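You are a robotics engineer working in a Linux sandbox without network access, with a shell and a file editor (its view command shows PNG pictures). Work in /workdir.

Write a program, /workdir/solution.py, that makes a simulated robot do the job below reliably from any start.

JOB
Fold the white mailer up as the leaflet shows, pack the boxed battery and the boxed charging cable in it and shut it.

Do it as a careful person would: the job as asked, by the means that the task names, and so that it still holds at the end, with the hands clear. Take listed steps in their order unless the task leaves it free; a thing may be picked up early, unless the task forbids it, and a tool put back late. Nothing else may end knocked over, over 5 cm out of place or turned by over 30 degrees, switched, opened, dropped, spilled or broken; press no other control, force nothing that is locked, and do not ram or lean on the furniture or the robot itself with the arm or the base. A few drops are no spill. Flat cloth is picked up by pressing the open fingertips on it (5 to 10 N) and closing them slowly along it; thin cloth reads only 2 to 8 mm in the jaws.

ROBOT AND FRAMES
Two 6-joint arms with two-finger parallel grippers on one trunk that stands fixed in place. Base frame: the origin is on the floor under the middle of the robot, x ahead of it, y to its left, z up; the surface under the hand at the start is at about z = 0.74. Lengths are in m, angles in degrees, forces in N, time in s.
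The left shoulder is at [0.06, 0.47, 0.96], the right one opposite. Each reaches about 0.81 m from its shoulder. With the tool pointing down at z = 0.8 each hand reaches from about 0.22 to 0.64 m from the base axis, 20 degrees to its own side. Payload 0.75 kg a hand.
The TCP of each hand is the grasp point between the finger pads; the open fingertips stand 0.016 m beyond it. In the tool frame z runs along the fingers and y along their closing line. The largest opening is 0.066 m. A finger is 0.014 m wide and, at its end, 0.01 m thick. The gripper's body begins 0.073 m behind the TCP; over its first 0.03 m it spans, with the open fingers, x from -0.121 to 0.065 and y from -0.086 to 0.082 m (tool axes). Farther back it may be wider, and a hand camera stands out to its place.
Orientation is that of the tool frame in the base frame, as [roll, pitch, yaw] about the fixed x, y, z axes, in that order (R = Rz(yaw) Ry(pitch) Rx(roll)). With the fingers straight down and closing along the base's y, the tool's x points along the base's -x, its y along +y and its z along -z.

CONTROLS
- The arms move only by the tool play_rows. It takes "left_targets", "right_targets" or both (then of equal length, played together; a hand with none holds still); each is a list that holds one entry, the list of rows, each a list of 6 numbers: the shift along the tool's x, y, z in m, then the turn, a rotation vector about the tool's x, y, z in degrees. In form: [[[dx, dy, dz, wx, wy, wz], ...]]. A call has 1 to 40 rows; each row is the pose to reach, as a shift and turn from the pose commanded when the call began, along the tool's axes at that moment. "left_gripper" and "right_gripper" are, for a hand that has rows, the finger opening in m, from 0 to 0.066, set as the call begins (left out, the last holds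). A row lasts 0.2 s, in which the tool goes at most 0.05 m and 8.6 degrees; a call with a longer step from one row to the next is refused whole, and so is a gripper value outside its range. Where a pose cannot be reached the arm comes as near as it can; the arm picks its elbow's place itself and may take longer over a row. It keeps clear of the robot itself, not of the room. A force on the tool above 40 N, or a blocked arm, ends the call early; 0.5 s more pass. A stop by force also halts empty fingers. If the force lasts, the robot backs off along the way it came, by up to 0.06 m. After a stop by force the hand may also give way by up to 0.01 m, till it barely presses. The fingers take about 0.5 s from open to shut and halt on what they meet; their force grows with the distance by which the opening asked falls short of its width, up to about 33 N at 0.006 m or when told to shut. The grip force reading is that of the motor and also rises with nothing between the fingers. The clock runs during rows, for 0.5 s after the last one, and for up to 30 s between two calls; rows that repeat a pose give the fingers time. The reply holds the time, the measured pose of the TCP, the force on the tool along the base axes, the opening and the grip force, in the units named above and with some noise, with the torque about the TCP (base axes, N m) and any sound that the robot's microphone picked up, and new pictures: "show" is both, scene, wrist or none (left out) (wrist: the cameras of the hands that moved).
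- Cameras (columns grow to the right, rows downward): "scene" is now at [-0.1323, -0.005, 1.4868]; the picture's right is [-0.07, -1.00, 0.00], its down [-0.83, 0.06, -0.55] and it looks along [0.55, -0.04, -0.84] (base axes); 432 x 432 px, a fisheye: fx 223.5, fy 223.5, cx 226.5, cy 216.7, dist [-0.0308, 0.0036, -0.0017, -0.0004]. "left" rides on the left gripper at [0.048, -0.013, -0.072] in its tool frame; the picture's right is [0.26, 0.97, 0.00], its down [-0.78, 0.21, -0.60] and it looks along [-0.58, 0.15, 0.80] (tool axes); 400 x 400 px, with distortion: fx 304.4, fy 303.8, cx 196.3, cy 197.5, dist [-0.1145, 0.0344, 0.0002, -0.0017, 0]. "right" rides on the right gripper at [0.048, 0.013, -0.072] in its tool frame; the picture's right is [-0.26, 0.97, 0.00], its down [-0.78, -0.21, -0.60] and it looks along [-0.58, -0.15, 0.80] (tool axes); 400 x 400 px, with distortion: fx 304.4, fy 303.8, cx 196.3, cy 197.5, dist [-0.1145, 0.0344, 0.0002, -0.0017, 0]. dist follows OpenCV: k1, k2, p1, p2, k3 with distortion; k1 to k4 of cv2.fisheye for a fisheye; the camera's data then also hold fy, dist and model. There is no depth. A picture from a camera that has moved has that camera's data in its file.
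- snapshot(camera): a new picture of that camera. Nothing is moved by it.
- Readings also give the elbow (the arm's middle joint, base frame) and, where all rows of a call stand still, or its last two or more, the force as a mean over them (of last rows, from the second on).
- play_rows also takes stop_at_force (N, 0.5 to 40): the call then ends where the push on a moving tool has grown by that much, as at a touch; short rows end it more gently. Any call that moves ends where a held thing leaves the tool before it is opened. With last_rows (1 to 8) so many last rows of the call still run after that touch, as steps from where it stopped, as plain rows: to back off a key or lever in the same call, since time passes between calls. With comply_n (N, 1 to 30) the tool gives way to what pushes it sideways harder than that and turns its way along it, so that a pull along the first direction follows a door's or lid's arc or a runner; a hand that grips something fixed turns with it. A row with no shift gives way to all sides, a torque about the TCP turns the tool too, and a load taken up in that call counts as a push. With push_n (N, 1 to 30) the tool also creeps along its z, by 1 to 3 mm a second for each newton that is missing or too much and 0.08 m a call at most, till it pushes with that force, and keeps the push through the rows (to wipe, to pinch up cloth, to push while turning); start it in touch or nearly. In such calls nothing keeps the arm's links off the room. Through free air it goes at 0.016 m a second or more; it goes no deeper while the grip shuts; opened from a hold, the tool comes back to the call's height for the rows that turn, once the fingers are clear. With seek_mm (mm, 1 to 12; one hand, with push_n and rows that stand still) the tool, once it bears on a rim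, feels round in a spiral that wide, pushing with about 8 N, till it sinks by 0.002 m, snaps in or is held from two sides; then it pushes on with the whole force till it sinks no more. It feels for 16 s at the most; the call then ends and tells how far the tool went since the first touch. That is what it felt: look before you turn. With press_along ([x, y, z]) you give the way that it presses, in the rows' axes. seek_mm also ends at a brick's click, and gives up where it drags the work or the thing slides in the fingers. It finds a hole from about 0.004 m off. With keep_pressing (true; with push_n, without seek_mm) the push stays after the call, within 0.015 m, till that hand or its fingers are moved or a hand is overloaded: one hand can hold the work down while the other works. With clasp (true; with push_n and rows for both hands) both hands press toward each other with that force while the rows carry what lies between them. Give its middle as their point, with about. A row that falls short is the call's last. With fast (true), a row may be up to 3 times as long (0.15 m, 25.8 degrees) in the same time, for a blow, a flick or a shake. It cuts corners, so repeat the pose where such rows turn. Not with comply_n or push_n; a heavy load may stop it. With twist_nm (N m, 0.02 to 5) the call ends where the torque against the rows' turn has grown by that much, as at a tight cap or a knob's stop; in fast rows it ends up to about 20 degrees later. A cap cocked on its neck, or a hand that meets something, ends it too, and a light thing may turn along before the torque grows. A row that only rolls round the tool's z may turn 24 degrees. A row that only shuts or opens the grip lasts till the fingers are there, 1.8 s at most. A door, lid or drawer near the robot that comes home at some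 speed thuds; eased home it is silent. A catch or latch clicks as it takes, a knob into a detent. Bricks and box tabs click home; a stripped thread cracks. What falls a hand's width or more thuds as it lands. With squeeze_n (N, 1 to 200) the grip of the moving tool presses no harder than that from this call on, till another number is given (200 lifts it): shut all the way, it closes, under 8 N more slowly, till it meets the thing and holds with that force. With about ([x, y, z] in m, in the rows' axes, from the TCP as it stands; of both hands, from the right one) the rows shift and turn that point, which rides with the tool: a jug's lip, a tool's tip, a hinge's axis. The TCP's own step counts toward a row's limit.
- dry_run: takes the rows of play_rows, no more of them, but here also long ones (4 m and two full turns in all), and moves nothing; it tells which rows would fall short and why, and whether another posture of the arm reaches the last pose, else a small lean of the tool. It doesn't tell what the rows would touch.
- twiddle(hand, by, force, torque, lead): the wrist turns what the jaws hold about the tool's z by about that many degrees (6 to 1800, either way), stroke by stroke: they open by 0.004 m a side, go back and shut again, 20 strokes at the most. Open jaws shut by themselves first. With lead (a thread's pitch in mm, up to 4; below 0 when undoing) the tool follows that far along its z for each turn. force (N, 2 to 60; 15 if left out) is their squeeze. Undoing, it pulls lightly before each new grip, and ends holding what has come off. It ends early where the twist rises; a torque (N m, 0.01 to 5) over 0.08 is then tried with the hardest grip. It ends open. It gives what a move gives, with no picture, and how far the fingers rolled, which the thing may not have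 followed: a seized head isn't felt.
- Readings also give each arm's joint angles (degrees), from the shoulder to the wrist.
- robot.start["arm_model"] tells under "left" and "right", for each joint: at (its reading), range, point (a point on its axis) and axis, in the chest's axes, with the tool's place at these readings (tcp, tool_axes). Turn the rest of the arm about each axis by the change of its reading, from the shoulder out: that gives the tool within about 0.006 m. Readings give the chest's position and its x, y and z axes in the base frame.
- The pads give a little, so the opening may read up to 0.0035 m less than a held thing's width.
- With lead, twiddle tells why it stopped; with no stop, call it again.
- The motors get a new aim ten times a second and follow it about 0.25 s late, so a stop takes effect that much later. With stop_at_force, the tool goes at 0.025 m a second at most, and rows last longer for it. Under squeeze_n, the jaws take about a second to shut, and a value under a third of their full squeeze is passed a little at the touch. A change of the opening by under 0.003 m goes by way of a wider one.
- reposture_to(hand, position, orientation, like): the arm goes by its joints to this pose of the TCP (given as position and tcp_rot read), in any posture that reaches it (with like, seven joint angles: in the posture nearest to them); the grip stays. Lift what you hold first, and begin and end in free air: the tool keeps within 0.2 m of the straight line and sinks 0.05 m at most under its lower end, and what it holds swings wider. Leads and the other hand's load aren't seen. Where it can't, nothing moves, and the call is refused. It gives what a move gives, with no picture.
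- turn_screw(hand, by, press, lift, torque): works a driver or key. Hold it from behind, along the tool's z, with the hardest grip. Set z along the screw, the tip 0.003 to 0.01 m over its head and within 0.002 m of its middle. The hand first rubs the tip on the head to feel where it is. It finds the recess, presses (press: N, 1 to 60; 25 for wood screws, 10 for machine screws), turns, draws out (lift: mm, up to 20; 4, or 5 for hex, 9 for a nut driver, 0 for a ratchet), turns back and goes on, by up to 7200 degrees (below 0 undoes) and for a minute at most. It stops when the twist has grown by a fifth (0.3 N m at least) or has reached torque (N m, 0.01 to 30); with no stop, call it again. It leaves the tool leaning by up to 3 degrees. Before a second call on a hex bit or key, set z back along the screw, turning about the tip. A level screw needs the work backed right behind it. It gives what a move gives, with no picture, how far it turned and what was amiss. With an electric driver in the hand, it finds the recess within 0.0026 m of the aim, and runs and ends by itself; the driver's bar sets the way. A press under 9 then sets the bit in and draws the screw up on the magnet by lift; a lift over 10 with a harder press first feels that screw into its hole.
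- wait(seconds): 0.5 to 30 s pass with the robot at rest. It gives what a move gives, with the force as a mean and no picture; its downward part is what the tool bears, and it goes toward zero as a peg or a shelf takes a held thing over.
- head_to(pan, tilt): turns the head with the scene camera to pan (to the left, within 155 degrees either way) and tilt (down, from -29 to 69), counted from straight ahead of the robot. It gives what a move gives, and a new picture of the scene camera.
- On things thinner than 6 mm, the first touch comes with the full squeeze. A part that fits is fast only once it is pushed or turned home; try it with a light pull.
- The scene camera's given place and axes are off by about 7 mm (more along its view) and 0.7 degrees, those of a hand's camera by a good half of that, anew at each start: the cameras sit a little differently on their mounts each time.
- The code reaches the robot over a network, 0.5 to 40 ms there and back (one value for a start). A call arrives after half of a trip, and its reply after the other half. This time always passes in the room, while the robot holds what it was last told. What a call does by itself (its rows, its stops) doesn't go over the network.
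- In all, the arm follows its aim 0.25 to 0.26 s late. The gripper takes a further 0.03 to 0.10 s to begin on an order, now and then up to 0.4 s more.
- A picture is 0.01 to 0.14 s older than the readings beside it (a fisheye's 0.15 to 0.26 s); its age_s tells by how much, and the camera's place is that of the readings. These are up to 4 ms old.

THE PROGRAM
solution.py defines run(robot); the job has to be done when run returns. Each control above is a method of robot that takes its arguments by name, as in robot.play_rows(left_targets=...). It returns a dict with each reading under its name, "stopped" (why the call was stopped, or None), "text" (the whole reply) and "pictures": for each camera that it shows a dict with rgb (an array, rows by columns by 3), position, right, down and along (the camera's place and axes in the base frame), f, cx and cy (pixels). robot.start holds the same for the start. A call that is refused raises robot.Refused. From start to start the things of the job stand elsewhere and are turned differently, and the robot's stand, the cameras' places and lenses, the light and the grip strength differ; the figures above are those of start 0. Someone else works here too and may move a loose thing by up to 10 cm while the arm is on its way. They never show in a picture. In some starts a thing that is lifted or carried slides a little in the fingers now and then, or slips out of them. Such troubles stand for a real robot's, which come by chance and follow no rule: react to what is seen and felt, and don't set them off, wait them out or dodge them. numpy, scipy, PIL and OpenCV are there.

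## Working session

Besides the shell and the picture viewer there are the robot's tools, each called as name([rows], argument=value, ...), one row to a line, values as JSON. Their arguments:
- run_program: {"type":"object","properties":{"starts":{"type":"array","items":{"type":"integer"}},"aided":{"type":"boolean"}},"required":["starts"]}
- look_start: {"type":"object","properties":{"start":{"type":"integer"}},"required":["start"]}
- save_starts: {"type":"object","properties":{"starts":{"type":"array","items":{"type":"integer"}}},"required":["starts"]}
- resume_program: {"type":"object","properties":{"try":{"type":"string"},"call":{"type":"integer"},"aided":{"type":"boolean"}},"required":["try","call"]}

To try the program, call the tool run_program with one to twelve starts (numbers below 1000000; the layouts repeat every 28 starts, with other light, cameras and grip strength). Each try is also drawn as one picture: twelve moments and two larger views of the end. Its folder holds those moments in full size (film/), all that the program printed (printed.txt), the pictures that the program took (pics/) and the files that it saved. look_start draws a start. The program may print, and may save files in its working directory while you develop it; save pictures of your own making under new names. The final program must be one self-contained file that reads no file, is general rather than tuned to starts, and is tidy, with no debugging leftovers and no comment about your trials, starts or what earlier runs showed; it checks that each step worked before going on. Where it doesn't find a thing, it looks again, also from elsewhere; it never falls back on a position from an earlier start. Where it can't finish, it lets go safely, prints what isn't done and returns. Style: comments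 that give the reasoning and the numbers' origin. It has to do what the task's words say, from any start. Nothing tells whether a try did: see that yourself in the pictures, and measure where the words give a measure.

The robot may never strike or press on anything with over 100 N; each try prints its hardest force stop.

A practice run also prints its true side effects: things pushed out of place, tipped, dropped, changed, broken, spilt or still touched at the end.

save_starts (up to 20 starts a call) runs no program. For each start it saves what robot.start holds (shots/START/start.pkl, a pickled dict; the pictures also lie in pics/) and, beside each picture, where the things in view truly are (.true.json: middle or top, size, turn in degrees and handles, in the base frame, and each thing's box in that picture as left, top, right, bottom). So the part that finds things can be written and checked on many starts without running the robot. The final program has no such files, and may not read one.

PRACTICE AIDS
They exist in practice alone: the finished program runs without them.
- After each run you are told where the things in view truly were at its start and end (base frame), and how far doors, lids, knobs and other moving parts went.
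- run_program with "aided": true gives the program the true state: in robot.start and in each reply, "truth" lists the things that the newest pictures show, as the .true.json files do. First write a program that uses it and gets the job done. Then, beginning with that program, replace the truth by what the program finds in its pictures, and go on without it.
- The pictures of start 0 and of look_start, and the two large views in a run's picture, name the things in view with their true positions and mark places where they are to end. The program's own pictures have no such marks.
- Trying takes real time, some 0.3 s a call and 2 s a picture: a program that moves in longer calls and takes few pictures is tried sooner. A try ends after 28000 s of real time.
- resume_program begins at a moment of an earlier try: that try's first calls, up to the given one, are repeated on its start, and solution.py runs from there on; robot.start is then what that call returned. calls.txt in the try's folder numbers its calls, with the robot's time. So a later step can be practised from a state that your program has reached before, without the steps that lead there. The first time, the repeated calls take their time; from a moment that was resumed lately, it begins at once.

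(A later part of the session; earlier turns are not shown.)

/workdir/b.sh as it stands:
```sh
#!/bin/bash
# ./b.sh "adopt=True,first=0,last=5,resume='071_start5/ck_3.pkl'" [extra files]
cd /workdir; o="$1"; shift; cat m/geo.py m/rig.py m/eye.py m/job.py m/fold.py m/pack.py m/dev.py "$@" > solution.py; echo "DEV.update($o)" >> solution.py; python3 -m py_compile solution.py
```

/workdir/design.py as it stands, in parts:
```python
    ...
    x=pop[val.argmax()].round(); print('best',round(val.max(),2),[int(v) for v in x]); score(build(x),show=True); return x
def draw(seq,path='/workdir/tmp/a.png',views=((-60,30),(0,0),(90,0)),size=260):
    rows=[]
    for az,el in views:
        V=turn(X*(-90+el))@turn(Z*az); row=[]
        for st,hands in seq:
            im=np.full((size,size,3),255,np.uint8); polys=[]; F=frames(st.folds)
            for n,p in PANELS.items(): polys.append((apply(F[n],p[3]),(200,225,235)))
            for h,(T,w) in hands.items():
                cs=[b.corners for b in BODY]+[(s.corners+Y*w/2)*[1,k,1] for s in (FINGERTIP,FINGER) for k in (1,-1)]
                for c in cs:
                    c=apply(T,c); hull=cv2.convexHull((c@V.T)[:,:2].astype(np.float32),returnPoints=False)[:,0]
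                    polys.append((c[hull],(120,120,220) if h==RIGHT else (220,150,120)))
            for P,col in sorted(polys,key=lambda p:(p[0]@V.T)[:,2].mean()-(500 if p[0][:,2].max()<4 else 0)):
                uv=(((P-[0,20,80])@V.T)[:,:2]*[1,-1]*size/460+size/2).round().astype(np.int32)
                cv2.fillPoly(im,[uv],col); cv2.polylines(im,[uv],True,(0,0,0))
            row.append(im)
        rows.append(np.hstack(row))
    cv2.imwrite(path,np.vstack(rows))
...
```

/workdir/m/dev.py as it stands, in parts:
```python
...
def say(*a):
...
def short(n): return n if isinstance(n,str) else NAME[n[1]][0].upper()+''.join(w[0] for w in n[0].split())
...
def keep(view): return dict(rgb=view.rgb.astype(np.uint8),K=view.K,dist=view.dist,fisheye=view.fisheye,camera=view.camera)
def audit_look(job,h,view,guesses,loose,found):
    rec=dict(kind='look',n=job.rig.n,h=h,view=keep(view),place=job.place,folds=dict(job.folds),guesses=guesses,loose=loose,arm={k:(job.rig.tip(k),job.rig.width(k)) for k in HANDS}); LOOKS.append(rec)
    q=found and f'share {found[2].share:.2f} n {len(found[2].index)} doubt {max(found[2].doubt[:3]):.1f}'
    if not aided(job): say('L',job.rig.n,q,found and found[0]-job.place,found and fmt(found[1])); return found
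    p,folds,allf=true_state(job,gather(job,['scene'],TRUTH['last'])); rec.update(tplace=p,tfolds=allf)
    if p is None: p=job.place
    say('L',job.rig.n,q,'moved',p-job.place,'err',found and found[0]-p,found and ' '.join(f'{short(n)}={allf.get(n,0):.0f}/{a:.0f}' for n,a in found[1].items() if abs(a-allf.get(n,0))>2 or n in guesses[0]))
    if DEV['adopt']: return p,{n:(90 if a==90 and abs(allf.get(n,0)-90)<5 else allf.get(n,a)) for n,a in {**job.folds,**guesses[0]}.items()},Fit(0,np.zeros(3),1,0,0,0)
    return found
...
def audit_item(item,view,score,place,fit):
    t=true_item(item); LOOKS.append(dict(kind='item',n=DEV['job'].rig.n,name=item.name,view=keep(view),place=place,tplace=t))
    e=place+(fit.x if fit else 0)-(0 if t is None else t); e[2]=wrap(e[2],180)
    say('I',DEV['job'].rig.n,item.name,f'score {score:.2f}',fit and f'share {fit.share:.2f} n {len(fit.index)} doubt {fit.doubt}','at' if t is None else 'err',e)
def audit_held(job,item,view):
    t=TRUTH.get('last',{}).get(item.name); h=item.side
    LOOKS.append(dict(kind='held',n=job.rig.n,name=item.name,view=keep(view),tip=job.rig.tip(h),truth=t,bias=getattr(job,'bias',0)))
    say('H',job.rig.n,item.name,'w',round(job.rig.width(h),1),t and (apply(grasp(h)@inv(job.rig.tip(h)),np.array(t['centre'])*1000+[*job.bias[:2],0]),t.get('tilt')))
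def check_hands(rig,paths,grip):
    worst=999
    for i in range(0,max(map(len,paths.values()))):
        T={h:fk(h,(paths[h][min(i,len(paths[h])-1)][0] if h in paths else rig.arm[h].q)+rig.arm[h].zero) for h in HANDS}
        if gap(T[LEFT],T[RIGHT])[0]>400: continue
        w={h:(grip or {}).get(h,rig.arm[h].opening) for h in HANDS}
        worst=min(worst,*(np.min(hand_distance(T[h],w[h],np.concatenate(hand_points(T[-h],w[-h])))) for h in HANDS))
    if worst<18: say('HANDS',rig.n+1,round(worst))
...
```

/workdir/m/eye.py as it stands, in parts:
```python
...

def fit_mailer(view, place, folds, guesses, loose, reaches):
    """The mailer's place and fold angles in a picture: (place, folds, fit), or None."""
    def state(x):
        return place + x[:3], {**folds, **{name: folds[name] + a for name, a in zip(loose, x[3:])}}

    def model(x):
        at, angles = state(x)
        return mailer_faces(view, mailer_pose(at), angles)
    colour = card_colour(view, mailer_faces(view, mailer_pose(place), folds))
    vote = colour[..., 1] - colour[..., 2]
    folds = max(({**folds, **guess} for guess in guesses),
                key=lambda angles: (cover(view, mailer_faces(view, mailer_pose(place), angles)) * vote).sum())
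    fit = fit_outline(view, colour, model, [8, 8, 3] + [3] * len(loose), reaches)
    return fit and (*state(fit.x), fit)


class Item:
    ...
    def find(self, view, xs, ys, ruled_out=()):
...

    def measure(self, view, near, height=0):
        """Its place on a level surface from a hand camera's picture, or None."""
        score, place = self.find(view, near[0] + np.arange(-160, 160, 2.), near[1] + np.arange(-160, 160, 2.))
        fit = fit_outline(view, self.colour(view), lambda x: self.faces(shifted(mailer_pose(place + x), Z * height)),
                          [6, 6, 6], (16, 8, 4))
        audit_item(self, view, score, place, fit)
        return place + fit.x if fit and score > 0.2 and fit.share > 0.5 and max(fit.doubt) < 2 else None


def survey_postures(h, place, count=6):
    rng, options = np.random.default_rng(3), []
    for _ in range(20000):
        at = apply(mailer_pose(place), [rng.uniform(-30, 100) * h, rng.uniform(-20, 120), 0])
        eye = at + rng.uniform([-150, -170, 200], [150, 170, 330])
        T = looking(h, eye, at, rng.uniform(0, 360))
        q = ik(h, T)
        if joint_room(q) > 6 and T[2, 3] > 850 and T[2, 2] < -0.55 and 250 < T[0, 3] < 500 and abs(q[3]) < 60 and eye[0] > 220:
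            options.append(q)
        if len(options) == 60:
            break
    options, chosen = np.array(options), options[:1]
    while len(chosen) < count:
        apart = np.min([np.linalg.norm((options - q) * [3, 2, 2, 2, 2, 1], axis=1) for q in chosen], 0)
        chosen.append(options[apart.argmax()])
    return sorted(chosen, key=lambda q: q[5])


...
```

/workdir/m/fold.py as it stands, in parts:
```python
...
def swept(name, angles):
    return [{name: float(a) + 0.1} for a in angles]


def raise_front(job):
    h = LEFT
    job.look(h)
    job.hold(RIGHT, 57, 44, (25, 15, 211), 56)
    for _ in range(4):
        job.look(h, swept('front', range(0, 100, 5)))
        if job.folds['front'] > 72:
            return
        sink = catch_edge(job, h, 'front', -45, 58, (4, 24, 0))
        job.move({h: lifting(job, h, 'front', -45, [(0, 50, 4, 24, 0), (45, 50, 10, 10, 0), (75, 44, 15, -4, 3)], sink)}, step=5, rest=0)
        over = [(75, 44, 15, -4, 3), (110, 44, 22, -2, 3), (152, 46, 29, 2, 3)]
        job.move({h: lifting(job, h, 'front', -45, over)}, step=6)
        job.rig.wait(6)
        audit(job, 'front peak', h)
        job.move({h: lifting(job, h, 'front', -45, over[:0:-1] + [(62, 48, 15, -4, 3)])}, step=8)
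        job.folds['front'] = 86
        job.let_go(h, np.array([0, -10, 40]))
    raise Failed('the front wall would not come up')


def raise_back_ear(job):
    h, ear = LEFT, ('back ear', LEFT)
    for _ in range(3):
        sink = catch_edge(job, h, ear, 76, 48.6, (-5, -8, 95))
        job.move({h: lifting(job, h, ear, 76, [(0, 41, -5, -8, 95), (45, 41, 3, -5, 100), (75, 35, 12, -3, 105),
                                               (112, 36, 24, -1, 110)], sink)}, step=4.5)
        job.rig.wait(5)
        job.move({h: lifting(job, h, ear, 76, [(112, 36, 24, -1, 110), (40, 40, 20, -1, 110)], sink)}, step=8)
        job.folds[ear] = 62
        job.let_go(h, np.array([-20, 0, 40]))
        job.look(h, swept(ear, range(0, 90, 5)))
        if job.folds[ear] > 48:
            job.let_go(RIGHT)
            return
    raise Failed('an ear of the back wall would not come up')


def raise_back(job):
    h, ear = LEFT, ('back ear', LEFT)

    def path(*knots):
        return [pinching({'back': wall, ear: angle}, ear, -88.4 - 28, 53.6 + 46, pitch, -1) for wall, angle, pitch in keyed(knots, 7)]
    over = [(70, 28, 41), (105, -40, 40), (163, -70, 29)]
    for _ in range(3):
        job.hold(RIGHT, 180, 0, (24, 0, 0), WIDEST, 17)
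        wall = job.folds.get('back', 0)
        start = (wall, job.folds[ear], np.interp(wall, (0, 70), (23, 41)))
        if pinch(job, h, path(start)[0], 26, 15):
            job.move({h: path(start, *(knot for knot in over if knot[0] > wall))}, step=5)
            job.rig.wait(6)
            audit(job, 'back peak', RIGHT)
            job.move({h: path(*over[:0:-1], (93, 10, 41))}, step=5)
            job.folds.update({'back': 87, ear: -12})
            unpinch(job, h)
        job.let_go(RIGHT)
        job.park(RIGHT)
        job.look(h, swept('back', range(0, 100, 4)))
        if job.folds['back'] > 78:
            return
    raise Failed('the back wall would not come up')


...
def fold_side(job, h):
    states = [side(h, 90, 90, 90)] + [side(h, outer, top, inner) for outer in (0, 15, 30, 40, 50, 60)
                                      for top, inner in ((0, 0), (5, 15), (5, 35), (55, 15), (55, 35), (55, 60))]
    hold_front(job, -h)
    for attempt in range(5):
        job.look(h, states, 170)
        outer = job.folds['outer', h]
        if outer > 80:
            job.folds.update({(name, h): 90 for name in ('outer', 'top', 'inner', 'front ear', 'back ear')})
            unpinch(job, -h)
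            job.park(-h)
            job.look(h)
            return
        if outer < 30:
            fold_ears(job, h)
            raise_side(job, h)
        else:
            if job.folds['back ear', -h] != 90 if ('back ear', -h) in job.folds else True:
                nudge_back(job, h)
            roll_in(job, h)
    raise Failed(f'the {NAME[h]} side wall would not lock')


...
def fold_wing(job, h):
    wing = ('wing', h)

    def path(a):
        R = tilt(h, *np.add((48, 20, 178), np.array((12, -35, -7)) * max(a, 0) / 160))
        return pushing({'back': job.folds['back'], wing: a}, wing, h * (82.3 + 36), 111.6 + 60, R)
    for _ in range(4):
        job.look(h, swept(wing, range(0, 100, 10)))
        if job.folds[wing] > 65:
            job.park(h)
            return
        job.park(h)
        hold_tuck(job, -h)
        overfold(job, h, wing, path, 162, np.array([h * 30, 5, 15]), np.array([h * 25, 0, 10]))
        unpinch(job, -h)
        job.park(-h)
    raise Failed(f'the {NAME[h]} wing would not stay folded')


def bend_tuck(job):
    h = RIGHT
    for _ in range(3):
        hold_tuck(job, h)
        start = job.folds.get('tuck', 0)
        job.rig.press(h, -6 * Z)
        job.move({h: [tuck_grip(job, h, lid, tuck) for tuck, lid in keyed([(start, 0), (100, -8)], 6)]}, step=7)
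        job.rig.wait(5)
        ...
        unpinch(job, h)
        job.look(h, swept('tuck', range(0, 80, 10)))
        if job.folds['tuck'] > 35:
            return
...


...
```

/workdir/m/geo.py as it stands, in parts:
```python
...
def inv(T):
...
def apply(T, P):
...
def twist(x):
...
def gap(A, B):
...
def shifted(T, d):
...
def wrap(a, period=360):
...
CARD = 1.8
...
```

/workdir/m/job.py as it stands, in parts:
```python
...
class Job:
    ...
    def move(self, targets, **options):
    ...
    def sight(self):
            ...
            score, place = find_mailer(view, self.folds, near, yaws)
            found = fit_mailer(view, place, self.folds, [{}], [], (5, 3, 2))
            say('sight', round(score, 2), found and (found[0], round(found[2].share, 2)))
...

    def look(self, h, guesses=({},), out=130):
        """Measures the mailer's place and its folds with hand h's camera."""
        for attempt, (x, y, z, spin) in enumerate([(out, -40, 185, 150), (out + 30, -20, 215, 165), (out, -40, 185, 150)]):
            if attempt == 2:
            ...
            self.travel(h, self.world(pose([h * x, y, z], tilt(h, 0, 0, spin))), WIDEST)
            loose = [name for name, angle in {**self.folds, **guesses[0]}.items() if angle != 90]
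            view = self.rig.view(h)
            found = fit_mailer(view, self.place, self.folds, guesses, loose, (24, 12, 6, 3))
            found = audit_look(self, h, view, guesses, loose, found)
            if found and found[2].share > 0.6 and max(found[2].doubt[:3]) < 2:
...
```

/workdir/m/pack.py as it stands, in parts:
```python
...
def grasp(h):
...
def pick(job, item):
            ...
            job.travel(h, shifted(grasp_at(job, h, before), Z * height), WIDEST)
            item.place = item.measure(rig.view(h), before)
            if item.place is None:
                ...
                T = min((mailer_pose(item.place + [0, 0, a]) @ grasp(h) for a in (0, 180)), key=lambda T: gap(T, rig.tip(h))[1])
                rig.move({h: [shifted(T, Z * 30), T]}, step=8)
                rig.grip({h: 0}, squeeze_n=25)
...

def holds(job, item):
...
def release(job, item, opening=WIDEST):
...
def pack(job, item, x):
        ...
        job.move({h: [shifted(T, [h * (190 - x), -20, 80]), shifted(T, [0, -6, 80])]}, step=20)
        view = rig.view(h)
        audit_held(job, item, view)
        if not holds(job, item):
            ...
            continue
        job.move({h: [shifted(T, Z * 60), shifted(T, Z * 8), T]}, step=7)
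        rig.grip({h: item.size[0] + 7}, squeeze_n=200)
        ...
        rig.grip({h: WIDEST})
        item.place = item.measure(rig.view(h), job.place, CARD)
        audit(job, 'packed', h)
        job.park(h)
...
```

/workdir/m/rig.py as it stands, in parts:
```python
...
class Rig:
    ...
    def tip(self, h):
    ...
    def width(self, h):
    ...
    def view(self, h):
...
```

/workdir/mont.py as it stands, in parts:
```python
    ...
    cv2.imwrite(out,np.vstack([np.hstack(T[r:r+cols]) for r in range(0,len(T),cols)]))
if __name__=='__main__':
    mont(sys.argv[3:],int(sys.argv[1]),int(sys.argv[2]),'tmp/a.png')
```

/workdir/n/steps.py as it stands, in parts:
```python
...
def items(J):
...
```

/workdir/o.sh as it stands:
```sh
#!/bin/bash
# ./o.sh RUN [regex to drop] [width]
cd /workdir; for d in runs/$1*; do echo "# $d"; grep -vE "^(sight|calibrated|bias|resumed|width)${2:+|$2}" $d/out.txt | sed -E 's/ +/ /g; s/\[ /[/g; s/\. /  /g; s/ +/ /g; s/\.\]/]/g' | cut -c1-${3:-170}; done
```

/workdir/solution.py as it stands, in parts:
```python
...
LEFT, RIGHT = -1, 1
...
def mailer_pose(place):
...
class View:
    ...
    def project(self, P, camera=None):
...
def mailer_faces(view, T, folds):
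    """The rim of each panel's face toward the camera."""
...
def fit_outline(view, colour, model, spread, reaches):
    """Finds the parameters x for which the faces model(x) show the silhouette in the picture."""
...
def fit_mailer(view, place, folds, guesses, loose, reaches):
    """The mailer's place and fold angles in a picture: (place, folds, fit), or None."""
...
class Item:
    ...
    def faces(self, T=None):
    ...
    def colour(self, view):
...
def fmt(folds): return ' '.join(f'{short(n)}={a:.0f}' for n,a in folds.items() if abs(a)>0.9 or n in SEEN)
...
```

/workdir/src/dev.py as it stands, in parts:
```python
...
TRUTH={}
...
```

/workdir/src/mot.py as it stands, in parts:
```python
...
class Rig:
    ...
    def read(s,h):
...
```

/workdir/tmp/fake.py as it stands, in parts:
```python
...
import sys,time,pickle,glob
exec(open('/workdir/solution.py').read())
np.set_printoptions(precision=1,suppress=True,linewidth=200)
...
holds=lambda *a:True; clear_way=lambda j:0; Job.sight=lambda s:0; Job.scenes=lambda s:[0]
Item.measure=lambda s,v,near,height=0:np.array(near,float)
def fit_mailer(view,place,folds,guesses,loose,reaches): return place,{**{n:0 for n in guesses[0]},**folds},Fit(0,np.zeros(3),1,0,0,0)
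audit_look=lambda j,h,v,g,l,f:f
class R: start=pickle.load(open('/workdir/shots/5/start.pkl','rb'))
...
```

```bash
cd /workdir; ./o.sh 07[23]
```

```text
# runs/072_start5
== 2 front wall call 40 t 128.3 real 0
L 44 share 0.98 n 175 doubt 0.5 moved [-0.7 -0.3 0.5] err [0.2 -0.9 -0.6] 
L 51 share 0.92 n 135 doubt 0.6 moved [0.1 -0.6 0.1] err [-0.4 -0.3 -0.7] front=0/20
T 58 pass1 front sink 0.9 off [0 -0.2 0 ] [1 0 0] 
T 64 front peak off [0.5 -0.6 -0.1] [3 -2 3] front=147 Lfe=-20 Rfe=-20
L 71 share 0.90 n 113 doubt 0.7 moved [0.5 -1 -0 ] err [-0.3 -0.2 -0.8] front=86/85
== 3 back ear call 71 t 193.1 real 121
T 78 pass1 ('back ear', -1) sink 1.7 off [-0 -0.2 -0 ] [-6 2 1] front=86 Lbe=37 Rfe=-7
L 88 share 0.85 n 114 doubt 0.7 moved [-0.5 -0.5 0 ] err [-0 -0.5 -0.8] Lbe=62/62
== 4 back wall call 90 t 232.8 real 196
T 100 pinch w0.8 off [0 -0.4 -0.1] [-1 -1 -2] Lbe=62
T 105 back peak off [-7.7 -0.4 1.9] [-0 -2 -2] tilt 1 Lfe=-7 Lbe=-71 Rbe=-22 Ro=-3 Ri=2
L 116 share 0.82 n 145 doubt 0.5 moved [-6.4 -0.5 1.6] err [-0 0 -0.9] back=87/87
== 5 left side call 116 t 300.9 real 326
T 122 pinch w1.8 off [-3.1 1.7 0.9] [0 -0 1] front=89 back=87 Rbe=-10 Ro=0
L 126 share 0.86 n 146 doubt 0.5 moved [-0.6 1.2 1.2] err [0 -0.4 -0.8] Lo=0/0 Lt=0/0 Li=0/0
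T 133 peak ('back ear', -1) off [1.3 0.7 -0.2] [-1 0 -2] Lbe=144
T 141 peak ('front ear', -1) off [2.3 0.6 -0.2] [-1 3 -2] back=83 Lfe=153 Lbe=84
T 149 pass1 ('inner', -1) sink 1.4 off [2.4 0.5 -0.2] [-1 -0 0] Lt=-2 Li=1
T 155 side peak off [2.5 -0 -0.2] [1 1 1] Lfe=89 Lo=85 Lt=12 Li=59
L 160 share 0.65 n 93 doubt 0.7 moved [2.5 0.5 -0.2] err [0.3 0.7 -0.9] Lbe=84/88 Lo=85/50 Lt=12/5 Li=32/15
L 167 share 0.66 n 78 doubt 1.0 moved [0.1 -0.1 0 ] err [-0.1 -1.3 -0.8] front=86/90 Lbe=84/90 Lo=45/90 Lt=1/90 Li=32/90
== 6 right side call 167 t 405.2 real 567
T 173 pinch w1.4 off [-2.6 -0 0.9] [2 -2 -0] back=81 Lo=45 Lt=1 Li=32
L 178 share 0.81 n 128 doubt 0.5 moved [0 0.8 0.4] err [-0.7 -0.7 -0.4] Ro=0/0 Rt=-1/0 Ri=1/0
T 185 peak ('back ear', 1) off [0.7 -0.7 0.1] [1 0 -2] back=83 Rbe=147
T 193 peak ('front ear', 1) off [1.3 -0.5 0.6] [3 -0 -3] back=80 Rfe=152 Rbe=86
T 201 pass1 ('inner', 1) sink 1.5 off [1.5 -0.3 0.8] [6 2 2] Rt=14 Ri=23
T 207 side peak off [2.3 0.7 0.9] [2 1 -2] Rfe=93 Ro=91 Rt=20 Ri=30
L 212 share 0.88 n 125 doubt 0.5 moved [2 0.1 0.9] err [-0.6 0.1 -0.7] Ro=91/50 Rt=20/5 Ri=14/15
L 219 share 0.66 n 82 doubt 1.2 moved [-0 -0.1 -0.1] err [0.6 -0.7 -0.3] front=87/90 Ro=49/90 Rt=8/90 Ri=14/90 Rbe=86/90
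== 7 battery call 219 t 514.4 real 730
L 222 share 0.94 n 179 doubt 0.7 moved [0 0 -0] err [0.1 -0.2 -0.7] Rbe=86/90
I 226 battery score 0.49 share 0.89 n 155 doubt [0.2 0.2 0.3] err [-4.8 1.5 -0.5]
I 228 battery score 0.53 share 1.00 n 163 doubt [0.1 0.1 0.2] err [-4.7 1.5 -0.5]
H 234 battery w 51.1 (([1.2, -1.4, 10.7]), 0)
I 242 battery score 0.35 share 0.79 n 123 doubt [0.3 0.2 0.5] err [1.4 1.5 -0.3]
T 244 packed off [42.2 233.8 -14.8] [1 -2 1] front=86 Ro=22 Rt=5 Ri=9 ('battery', ([45.3, 0.8, 8 ]), 1) ('cable', ([-302.8, -19.8, 9 ]), 66)
== 8 cable call 245 t 565.1 real 789
L 249 share 0.03 n 5 doubt 5.0 moved [42.2 233.8 -14.8] err [-27.8 -229.7 13.7] Ro=22/49 Rt=5/8 Ri=9/14 Rbe=86/90
I 259 cable score 0.33 share 0.73 n 72 doubt [0.2 0.5 0.5] err [4.5 -0.1 -0.9]
RESYNC -1 13.843795452203251 2.031021067222309
I 263 cable score 0.38 share 0.75 n 76 doubt [0.1 0.3 0.4] err [5.6 -0.1 -1 ]
call 264 ['stopped in row 3 (left hand): the force on the tool passed its limit at 48 N (the readings are from after the ']
FAIL Failed('stopped in row 3 (left hand): the force on the tool passed its limit at 48 N (the readings are from after the stop); the commanded pose is now the measured o
# runs/073_start1
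== 2 front wall call 67 t 179.2 real 0
L 71 share 0.98 n 169 doubt 0.4 moved [0.7 -0 -0.6] err [-1.1 0.7 0.3] 
L 78 share 0.99 n 142 doubt 0.5 moved [0 -0.2 0.1] err [-0.8 0.7 0.3] front=0/4
T 85 pass1 front sink 1.3 off [0.3 -0.4 -0.3] [0 -9 0] front=36
T 91 front peak off [0.4 -1.2 -0.2] [1 -4 1] front=150 Lfe=-28 Rfe=-28
L 98 share 0.90 n 118 doubt 0.7 moved [0.1 -1.4 -0.3] err [-1.9 2.1 0.1] front=88/85
== 3 back ear call 98 t 242.3 real 78
T 105 pass1 ('back ear', -1) sink 1.6 off [-0 0 -0] [-7 2 3] front=88 Lbe=38 Rfe=-12
L 115 share 0.84 n 109 doubt 0.7 moved [-0 -0.5 0.1] err [-1.7 1.2 -0.1] Lbe=64/63
== 4 back wall call 117 t 281.0 real 131
T 127 pinch w0.9 off [-0.2 0.4 0 ] [0 -2 -2] Lbe=63
T 132 back peak off [-3.4 0.6 0.9] [0 -3 -2] tilt 1 Lfe=-12 Lbe=-73 Lo=1 Rbe=-15 Ro=-4 Rt=1 Ri=2
L 143 share 0.85 n 136 doubt 0.5 moved [-2.7 0.6 0.8] err [-1 1.2 -0.1] back=86/85
== 5 left side call 143 t 347.4 real 214
T 149 pinch w1.5 off [0.2 0.7 -0.7] [1 -0 -1] front=89 back=85 Rbe=-1 Ro=0 Rt=-1
L 153 share 0.94 n 168 doubt 0.5 moved [0.5 0.6 -0.2] err [-1.1 1 -0 ] Lo=1/0 Lt=0/0 Li=0/0
T 160 peak ('back ear', -1) off [1 1 -0.1] [-1 -0 -3] back=81 Lbe=148
T 168 peak ('front ear', -1) off [2.3 0.5 -0.7] [-2 0 -3] back=78 Lfe=152 Lbe=86
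T 176 pass1 ('inner', -1) sink 1.2 off [2.6 -0.2 -1.1] [-7 2 1] Lt=14 Li=23
T 182 side peak off [3.1 -0.2 -1 ] [1 0 0] Lfe=90 Lo=90 Li=44
L 187 share 0.84 n 111 doubt 0.6 moved [2.6 0.2 -0.7] err [-0.6 1.6 -0.1] Lo=90/50 Lt=15/5 Li=23/15
L 194 share 0.73 n 84 doubt 0.9 moved [0.2 0.1 -0.1] err [-0.6 1.1 0.1] front=88/90 Lbe=86/90 Lo=49/90 Lt=1/90 Li=23/90
== 6 right side call 194 t 450.9 real 389
T 200 pinch w1.3 off [0.8 -0.7 -0.6] [1 -1 1] Lo=49 Lt=1 Li=23
L 205 share 0.85 n 136 doubt 0.6 moved [1.9 -0.7 -0.8] err [-1.2 -0.1 0.5] Lbe=86/90 Ro=0/0 Rt=-1/0 Ri=1/0
T 212 peak ('back ear', 1) off [0.1 -0.3 -0.1] [1 1 -3] back=82 Rbe=148
T 220 peak ('front ear', 1) off [0.9 -0.2 0.2] [1 1 -2] back=79 Rfe=150 Rbe=86
T 228 pass1 ('inner', 1) sink 2.0 off [0.9 0.1 0.2] [6 2 1] Rt=14 Ri=22
T 234 side peak off [2.1 0.6 0.8] [2 2 -2] Rfe=91 Rbe=91 Ro=90 Rt=20 Ri=31
L 239 share 0.75 n 108 doubt 0.5 moved [1.5 0.1 0.1] err [-0.7 0.4 0.7] Lbe=86/90 Ro=90/50 Rt=20/5 Ri=15/15 Rbe=91/88
L 246 share 0.61 n 81 doubt 1.1 moved [0.1 0.1 0.1] err [3.9 1 1.9] Lbe=86/90 Ro=49/90 Rt=8/90 Ri=15/90 Rbe=86/90 Rfe=88/90
== 7 battery call 246 t 559.4 real 614
L 249 share 0.81 n 135 doubt 0.7 moved [-0 -0 0] err [-0.6 1.1 0.7] Lbe=86/90 Rbe=86/90 Rfe=88/90
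I 253 battery score 0.45 share 0.80 n 147 doubt [0.2 0.2 0.4] err [2.1 1.4 0.4]
I 255 battery score 0.44 share 0.50 n 90 doubt [0.2 0.2 0.4] err [2.3 0.9 0.3]
FAIL Failed('the battery is not to be seen') ['<lambda>:1424', 'pack:1396', 'pick:1315', 'sight_item:1308']
```

```bash
cd /workdir; export OMP_NUM_THREADS=1
cat > tmp/lk.py <<'E'
# tmp/lk.py RUN:n,n RUN:n ... -> tmp/a.png with the present tracker's overlay
import sys,pickle,glob
exec(open('/workdir/solution.py').read())
np.set_printoptions(precision=1,suppress=True,linewidth=200)
def mkview(d):
    v=object.__new__(View); v.__dict__.update(d); v.rgb=v.rgb.astype(np.float32); v.smooth=cv2.GaussianBlur(v.rgb,(0,0),0.8)+1; return v
ITEMS={i.name:i for i in (Item('battery', (52, 84, 16), RIGHT), Item('cable', (46, 80, 18), LEFT))}
def load(run): return pickle.load(open(glob.glob(f'/workdir/runs/{run}*/looks.pkl')[0],'rb'))
def outline(im,v,faces,c):
    for f in faces: cv2.polylines(im,[np.int32(v.project(f)*16)],True,c,1,cv2.LINE_AA,4)
def draw(r):
    v=mkview(r['view']); im=v.rgb.astype(np.uint8).copy(); fit=None
    if r['kind']=='look':
        f=fit_mailer(v,r['place'],r['folds'],r['guesses'],r['loose'],(24,12,6,3))
        if f: fit=f[2]; outline(im,v,mailer_faces(v,mailer_pose(f[0]),f[1]),(0,90,255)); print(r['n'],f[0]-r['place'],round(fit.share,2),fmt(f[1]))
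    elif r['kind']=='item':
        it=ITEMS[r['name']]; fit=fit_outline(v,it.colour(v),lambda x:it.faces(mailer_pose(r['place']+x)),[6,6,6],(16,8,4))
        if fit: outline(im,v,it.faces(mailer_pose(r['place']+fit.x))[1:2],(0,90,255))
    if fit:
        for e in fit.edge: cv2.circle(im,np.int32(e.round()).tolist(),1,(255,0,0),-1)
    cv2.putText(im,str(r['n']),(4,18),0,0.6,(255,255,0),2); return im
if __name__=='__main__':
    ims=[]
    for a in sys.argv[1:]:
        run,ns=a.split(':'); L=load(run); ims+=[draw(r) for r in L if ns=='*' or str(r['n']) in ns.split(',') or r['kind']==ns]
    c=4 if len(ims)>6 else 3; ims+=[ims[0]*0]*(-len(ims)%c)
    im=np.vstack([np.hstack(ims[i:i+c]) for i in range(0,len(ims),c)]); cv2.imwrite('/workdir/tmp/a.png',im[...,::-1])
E
python3 -c "
import pickle
for r in ('072_start5','073_start1'): print([(x['n'],x['kind'][0]) for x in pickle.load(open(f'runs/{r}/looks.pkl','rb'))])"; python3 tmp/lk.py 072:50,70,87,115,125,159,211,221,234,242 073:253,255
```

```text
[(43, 'l'), (50, 'l'), (70, 'l'), (87, 'l'), (115, 'l'), (125, 'l'), (159, 'l'), (166, 'l'), (177, 'l'), (211, 'l'), (218, 'l'), (221, 'l'), (226, 'i'), (228, 'i'), (234, 'h'), (242, 'i'), (248, 'l'), (259, 'i'), (263, 'i')]
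[(70, 'l'), (77, 'l'), (97, 'l'), (114, 'l'), (142, 'l'), (152, 'l'), (186, 'l'), (193, 'l'), (204, 'l'), (238, 'l'), (245, 'l'), (248, 'l'), (253, 'i'), (255, 'i')]
50 [-0.4 -0.9 -0.6] 0.92 front=20
70 [ 0.2 -1.2 -0.8] 0.9 front=85
87 [-0.5 -1.  -0.8] 0.85 front=86 Lbe=62
115 [-6.5 -0.5  0.7] 0.82 front=87 Lbe=-11 back=87
125 [-0.6  0.8  0.4] 0.86 front=89 Lbe=-11 back=86
159 [ 2.7  1.2 -1.1] 0.65 front=90 Lbe=88 back=82 Lo=50 Lt=5 Li=15 Lfe=88
211 [1.4 0.2 0.2] 0.88 front=89 Lbe=84 back=80 Lo=44 Lt=1 Li=32 Lfe=90 Ro=50 Rt=5 Ri=15 Rbe=88 Rfe=88
221 [ 0.1 -0.2 -0.7] 0.94 front=86 Lbe=84 back=80 Lo=43 Lt=2 Li=33 Lfe=90 Ro=49 Rt=9 Ri=14 Rbe=90 Rfe=90
```

View /workdir/tmp/a.png

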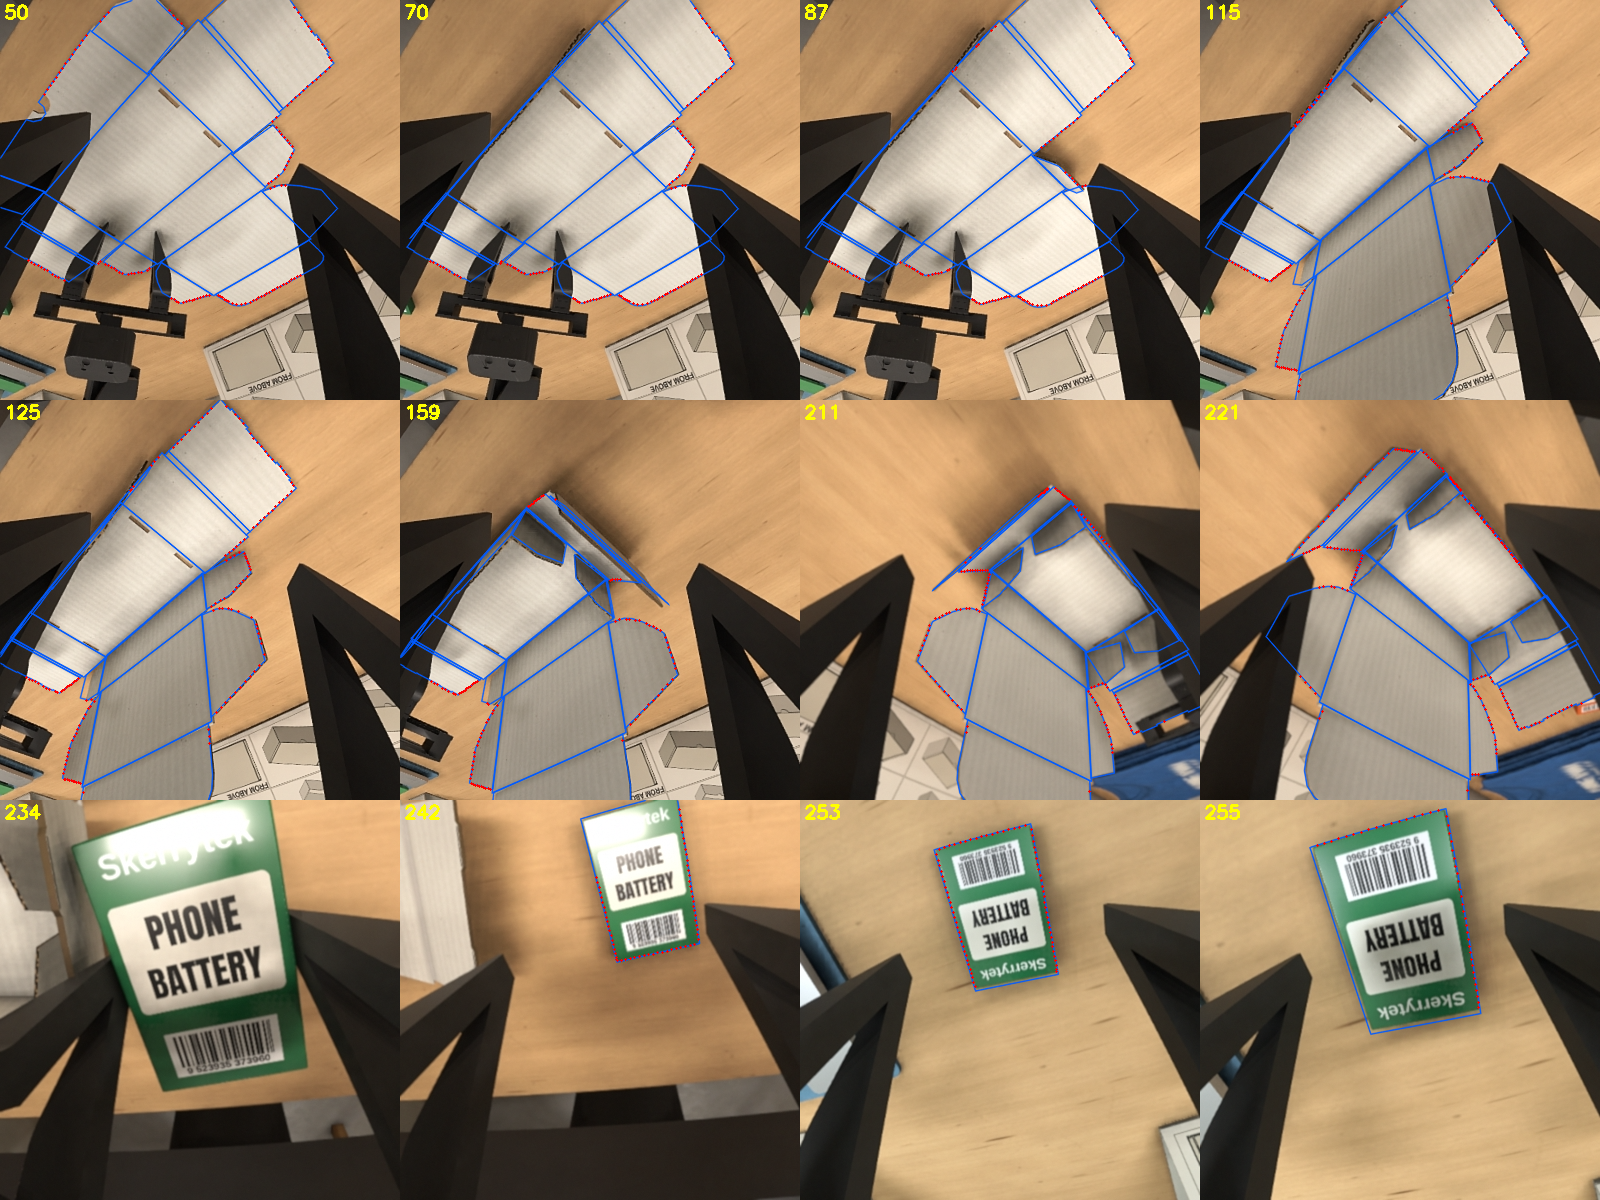

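```bash
cd /workdir; export OMP_NUM_THREADS=1; python3 - <<'E'
import re
def sub(f,*pairs):
    s=open(f).read()
    for a,b in pairs:
        assert a in s,(f,a)
        s=s.replace(a,b)
    open(f,'w').write(s)
sub('m/eye.py',("def fit_mailer(view, place, folds, guesses, loose, reaches):","def fit_mailer(view, place, folds, guesses, reaches):"),
("    fit = fit_outline(view, colour, model, [8, 8, 3]","    loose = [name for name, angle in folds.items() if angle not in (0, 90) and not view.fisheye]\n    fit = fit_outline(view, colour, model, [8, 8, 3]"))
s=open('m/eye.py').read(); a=s.index("    def measure"); b=s.index("def survey_postures")
s=s[:a]+'''    def measure(self, view, near):
        """Its place and the height of its underside over the table from a hand camera's picture, or None."""
        score, place = self.find(view, near[0] + np.arange(-160, 160, 2.), near[1] + np.arange(-160, 160, 2.))
        fit = fit_outline(view, self.colour(view), lambda x: self.faces(shifted(mailer_pose(place + x[:3]), Z * x[3])),
                          [6, 6, 6, 3], (16, 8, 4, 4))
        audit_item(self, view, score, place, fit)
        if fit and score > 0.2 and fit.share > 0.5 and max(fit.doubt[:3]) < 2 and abs(fit.x[3]) < 9:
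            return place + fit.x[:3], fit.x[3]
        return None

    def slip(self, view, T):
        """How far it has shifted and turned in the fingers from the pose T, or None if it is not seen there."""
        fit = fit_outline(view, self.colour(view), lambda x: self.faces(T @ twist(x)), [1.5, 8, 4, 8, 2, 2], (40, 20, 10, 5))
        audit_held(self, view, T, fit)
        return fit.x if fit and fit.share > 0.4 else None


'''+s[b:]
open('m/eye.py','w').write(s)
sub('m/job.py',("self.folds, [{}], [], (5, 3, 2))","self.folds, [{}], (5, 3, 2))"),
("guesses=({},), out=130)","guesses=({},))"),
("[(out, -40, 185, 150), (out + 30, -20, 215, 165), (out, -40, 185, 150)]","[(130, -40, 185, 150), (150, -20, 215, 165), (130, -40, 185, 150)]"),
("            loose = [name for name, angle in {**self.folds, **guesses[0]}.items() if angle != 90]\n",""),
("guesses, loose, (24","guesses, (24"),("view, guesses, loose, found","view, guesses, found"))
sub('m/fold.py',("job.look(h, states, 170)","job.look(h, states)"),("[{name: float(a) + 0.1} for a in angles]","[{name: a} for a in angles]"),
("range(0, 100, 5)","range(1, 100, 5)"),("range(0, 90, 5)","range(1, 90, 5)"),("range(0, 100, 4)","range(1, 100, 4)"),
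("range(0, 100, 10)","range(1, 100, 10)"),("range(0, 80, 10)","range(1, 80, 10)"),
("if job.folds['back ear', -h] != 90 if ('back ear', -h) in job.folds else True:","if not job.folds.get(('outer', -h)):"))
s=open('m/pack.py').read()
a=s.index("            item.place = item.measure(rig.view(h), before)"); b=s.index("                rig.move({h: [shifted(T, Z * 30), T]}")
s=s[:a]+'''            seen = item.measure(rig.view(h), before)
            if seen is None:
                ruled_out = [] if ruled_out else [before]
                break
            item.place, rise = seen
            if height == 40 and np.hypot(*(item.place - before)[:2]) < 6 and abs(wrap(item.place[2] - before[2], 180)) < 6:
                T = min((shifted(mailer_pose(item.place + [0, 0, a]), Z * rise) @ grasp(h) for a in (0, 180)),
                        key=lambda T: gap(T, rig.tip(h))[1])
'''+s[b:]
a=s.index("        view = rig.view(h)\n"); b=s.index("        job.move({h: [shifted(T, Z * 60)")
s=s[:a]+'''        slip = item.slip(rig.view(h), rig.tip(h) @ inv(grasp(h))) if holds(job, item) else None
        if slip is None or abs(slip[1]) > 15 or abs(slip[3]) > 20:
            job.move({h: [shifted(T, [h * (190 - x), -20, z]) for z in (80, 20, 4)]}, step=15)
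            release(job, item)
            continue
        T = shifted(T, [0, -slip[1], max(0, -slip[2])])
'''+s[b:]
s=s.replace("        item.place = item.measure(rig.view(h), job.place, CARD)\n","        item.measure(rig.view(h), job.place)\n")
open('m/pack.py','w').write(s)
s=open('m/dev.py').read()
s=s.replace("def audit_look(job,h,view,guesses,loose,found)","def audit_look(job,h,view,guesses,found)").replace("guesses=guesses,loose=loose,","guesses=guesses,")
s=s.replace("{short(n)}={allf.get(n,0):.0f}/{a:.0f}' for n,a in found[1].items() if abs(a-allf.get(n,0))>2 or n in guesses[0]","{short(n)}={folds.get(n,np.nan):.0f}/{a:.0f}' for n,a in found[1].items() if abs(a-folds.get(n,a))>3 or n in guesses[0]")
s=s.replace("e=place+(fit.x if fit else 0)","e=place+(fit.x[:3] if fit else 0)").replace("doubt {fit.doubt}'","z {fit.x[3]:.1f}'")
a=s.index("def audit_held"); b=s.index("def check_hands")
s=s[:a]+'''def audit_held(item,view,T,fit):
    job=DEV['job']; t=TRUTH.get('last',{}).get(item.name); h=item.side
    LOOKS.append(dict(kind='held',n=job.rig.n,name=item.name,view=keep(view),T=T,truth=t,bias=getattr(job,'bias',0)))
    say('H',job.rig.n,item.name,'w',round(job.rig.width(h),1),fit and (round(fit.share,2),fit.x),t and (apply(inv(T),np.array(t['centre'])*1000+[*job.bias[:2],0])-Z*item.size[2]/2,t.get('tilt')))
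'''+s[b:]
open('m/dev.py','w').write(s)
sub('tmp/fake.py',("Item.measure=lambda s,v,near,height=0:np.array(near,float)","Item.measure=lambda s,v,near:(np.array(near,float),0); Item.slip=lambda *a:np.zeros(6)"),("guesses,loose,reaches","guesses,reaches"),("j,h,v,g,l,f","j,h,v,g,f"))
sub('tmp/lk.py',("r['loose'],",""),("it.faces(mailer_pose(r['place']+x)),[6,6,6],(16,8,4))","it.faces(shifted(mailer_pose(r['place']+x[:3]),Z*x[3])),[6,6,6,3],(16,8,4,4))"),
("it.faces(mailer_pose(r['place']+fit.x))[1:2],(0,90,255))","it.faces(shifted(mailer_pose(r['place']+fit.x[:3]),Z*fit.x[3]))[1:2],(0,90,255)); print(r['n'],fit.x,round(fit.share,2))\n    elif r['kind']=='held':\n        it=ITEMS[r['name']]; T=r['T'] if 'T' in r else r['tip']@inv(grasp(it.side)); fit=fit_outline(v,it.colour(v),lambda x:it.faces(T@twist(x)),[1.5,8,4,8,2,2],(40,20,10,5))\n        if fit: outline(im,v,it.faces(T@twist(fit.x))[1:2],(0,90,255)); print(r['n'],fit.x,round(fit.share,2))"))
E
./b.sh ""; python3 tmp/lk.py 072:159,211,234,242,259,263 073:253,255,186; python3 tmp/fake.py "[((345,0,-90),(345,0,-90),((323,-343,127),(296,302,161)))]"
```

```text
159 [ 2.  -0.3 -0.9] 0.68 front=90 Lbe=88 back=82 Lo=55 Lt=5 Li=15 Lfe=88
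211 [ 1.4 -0.7  0.3] 0.95 front=89 Lbe=84 back=80 Lo=44 Lt=1 Li=32 Lfe=90 Ro=50 Rt=6 Ri=16 Rbe=88 Rfe=88
234 [ 0.1 -1.3  1.8  0.2 -0.3  0. ] 0.88
242 [-0.9 -0.2 -0.7 -1.7] 0.79
259 [-0.2  1.   0.1 -0.5] 0.75
263 [ 0.9  1.9  0.1 -1.3] 0.77
186 [ 1.8  1.7 -0.8] 0.78 front=90 Lbe=88 back=78 Lo=52 Lt=5 Li=15 Lfe=88
253 [-1.6  0.7 -0.5 -2.9] 1.0
255 [-2.1 -0.4 -0.6 -3. ] 1.0
sight battery 1 [ 323. -343.  127.]
width battery 1
sight cable 1 [296. 302. 161.]
width cable 1
(345, 0, -90) (345, 0, -90) ok 262 25.6 s
```

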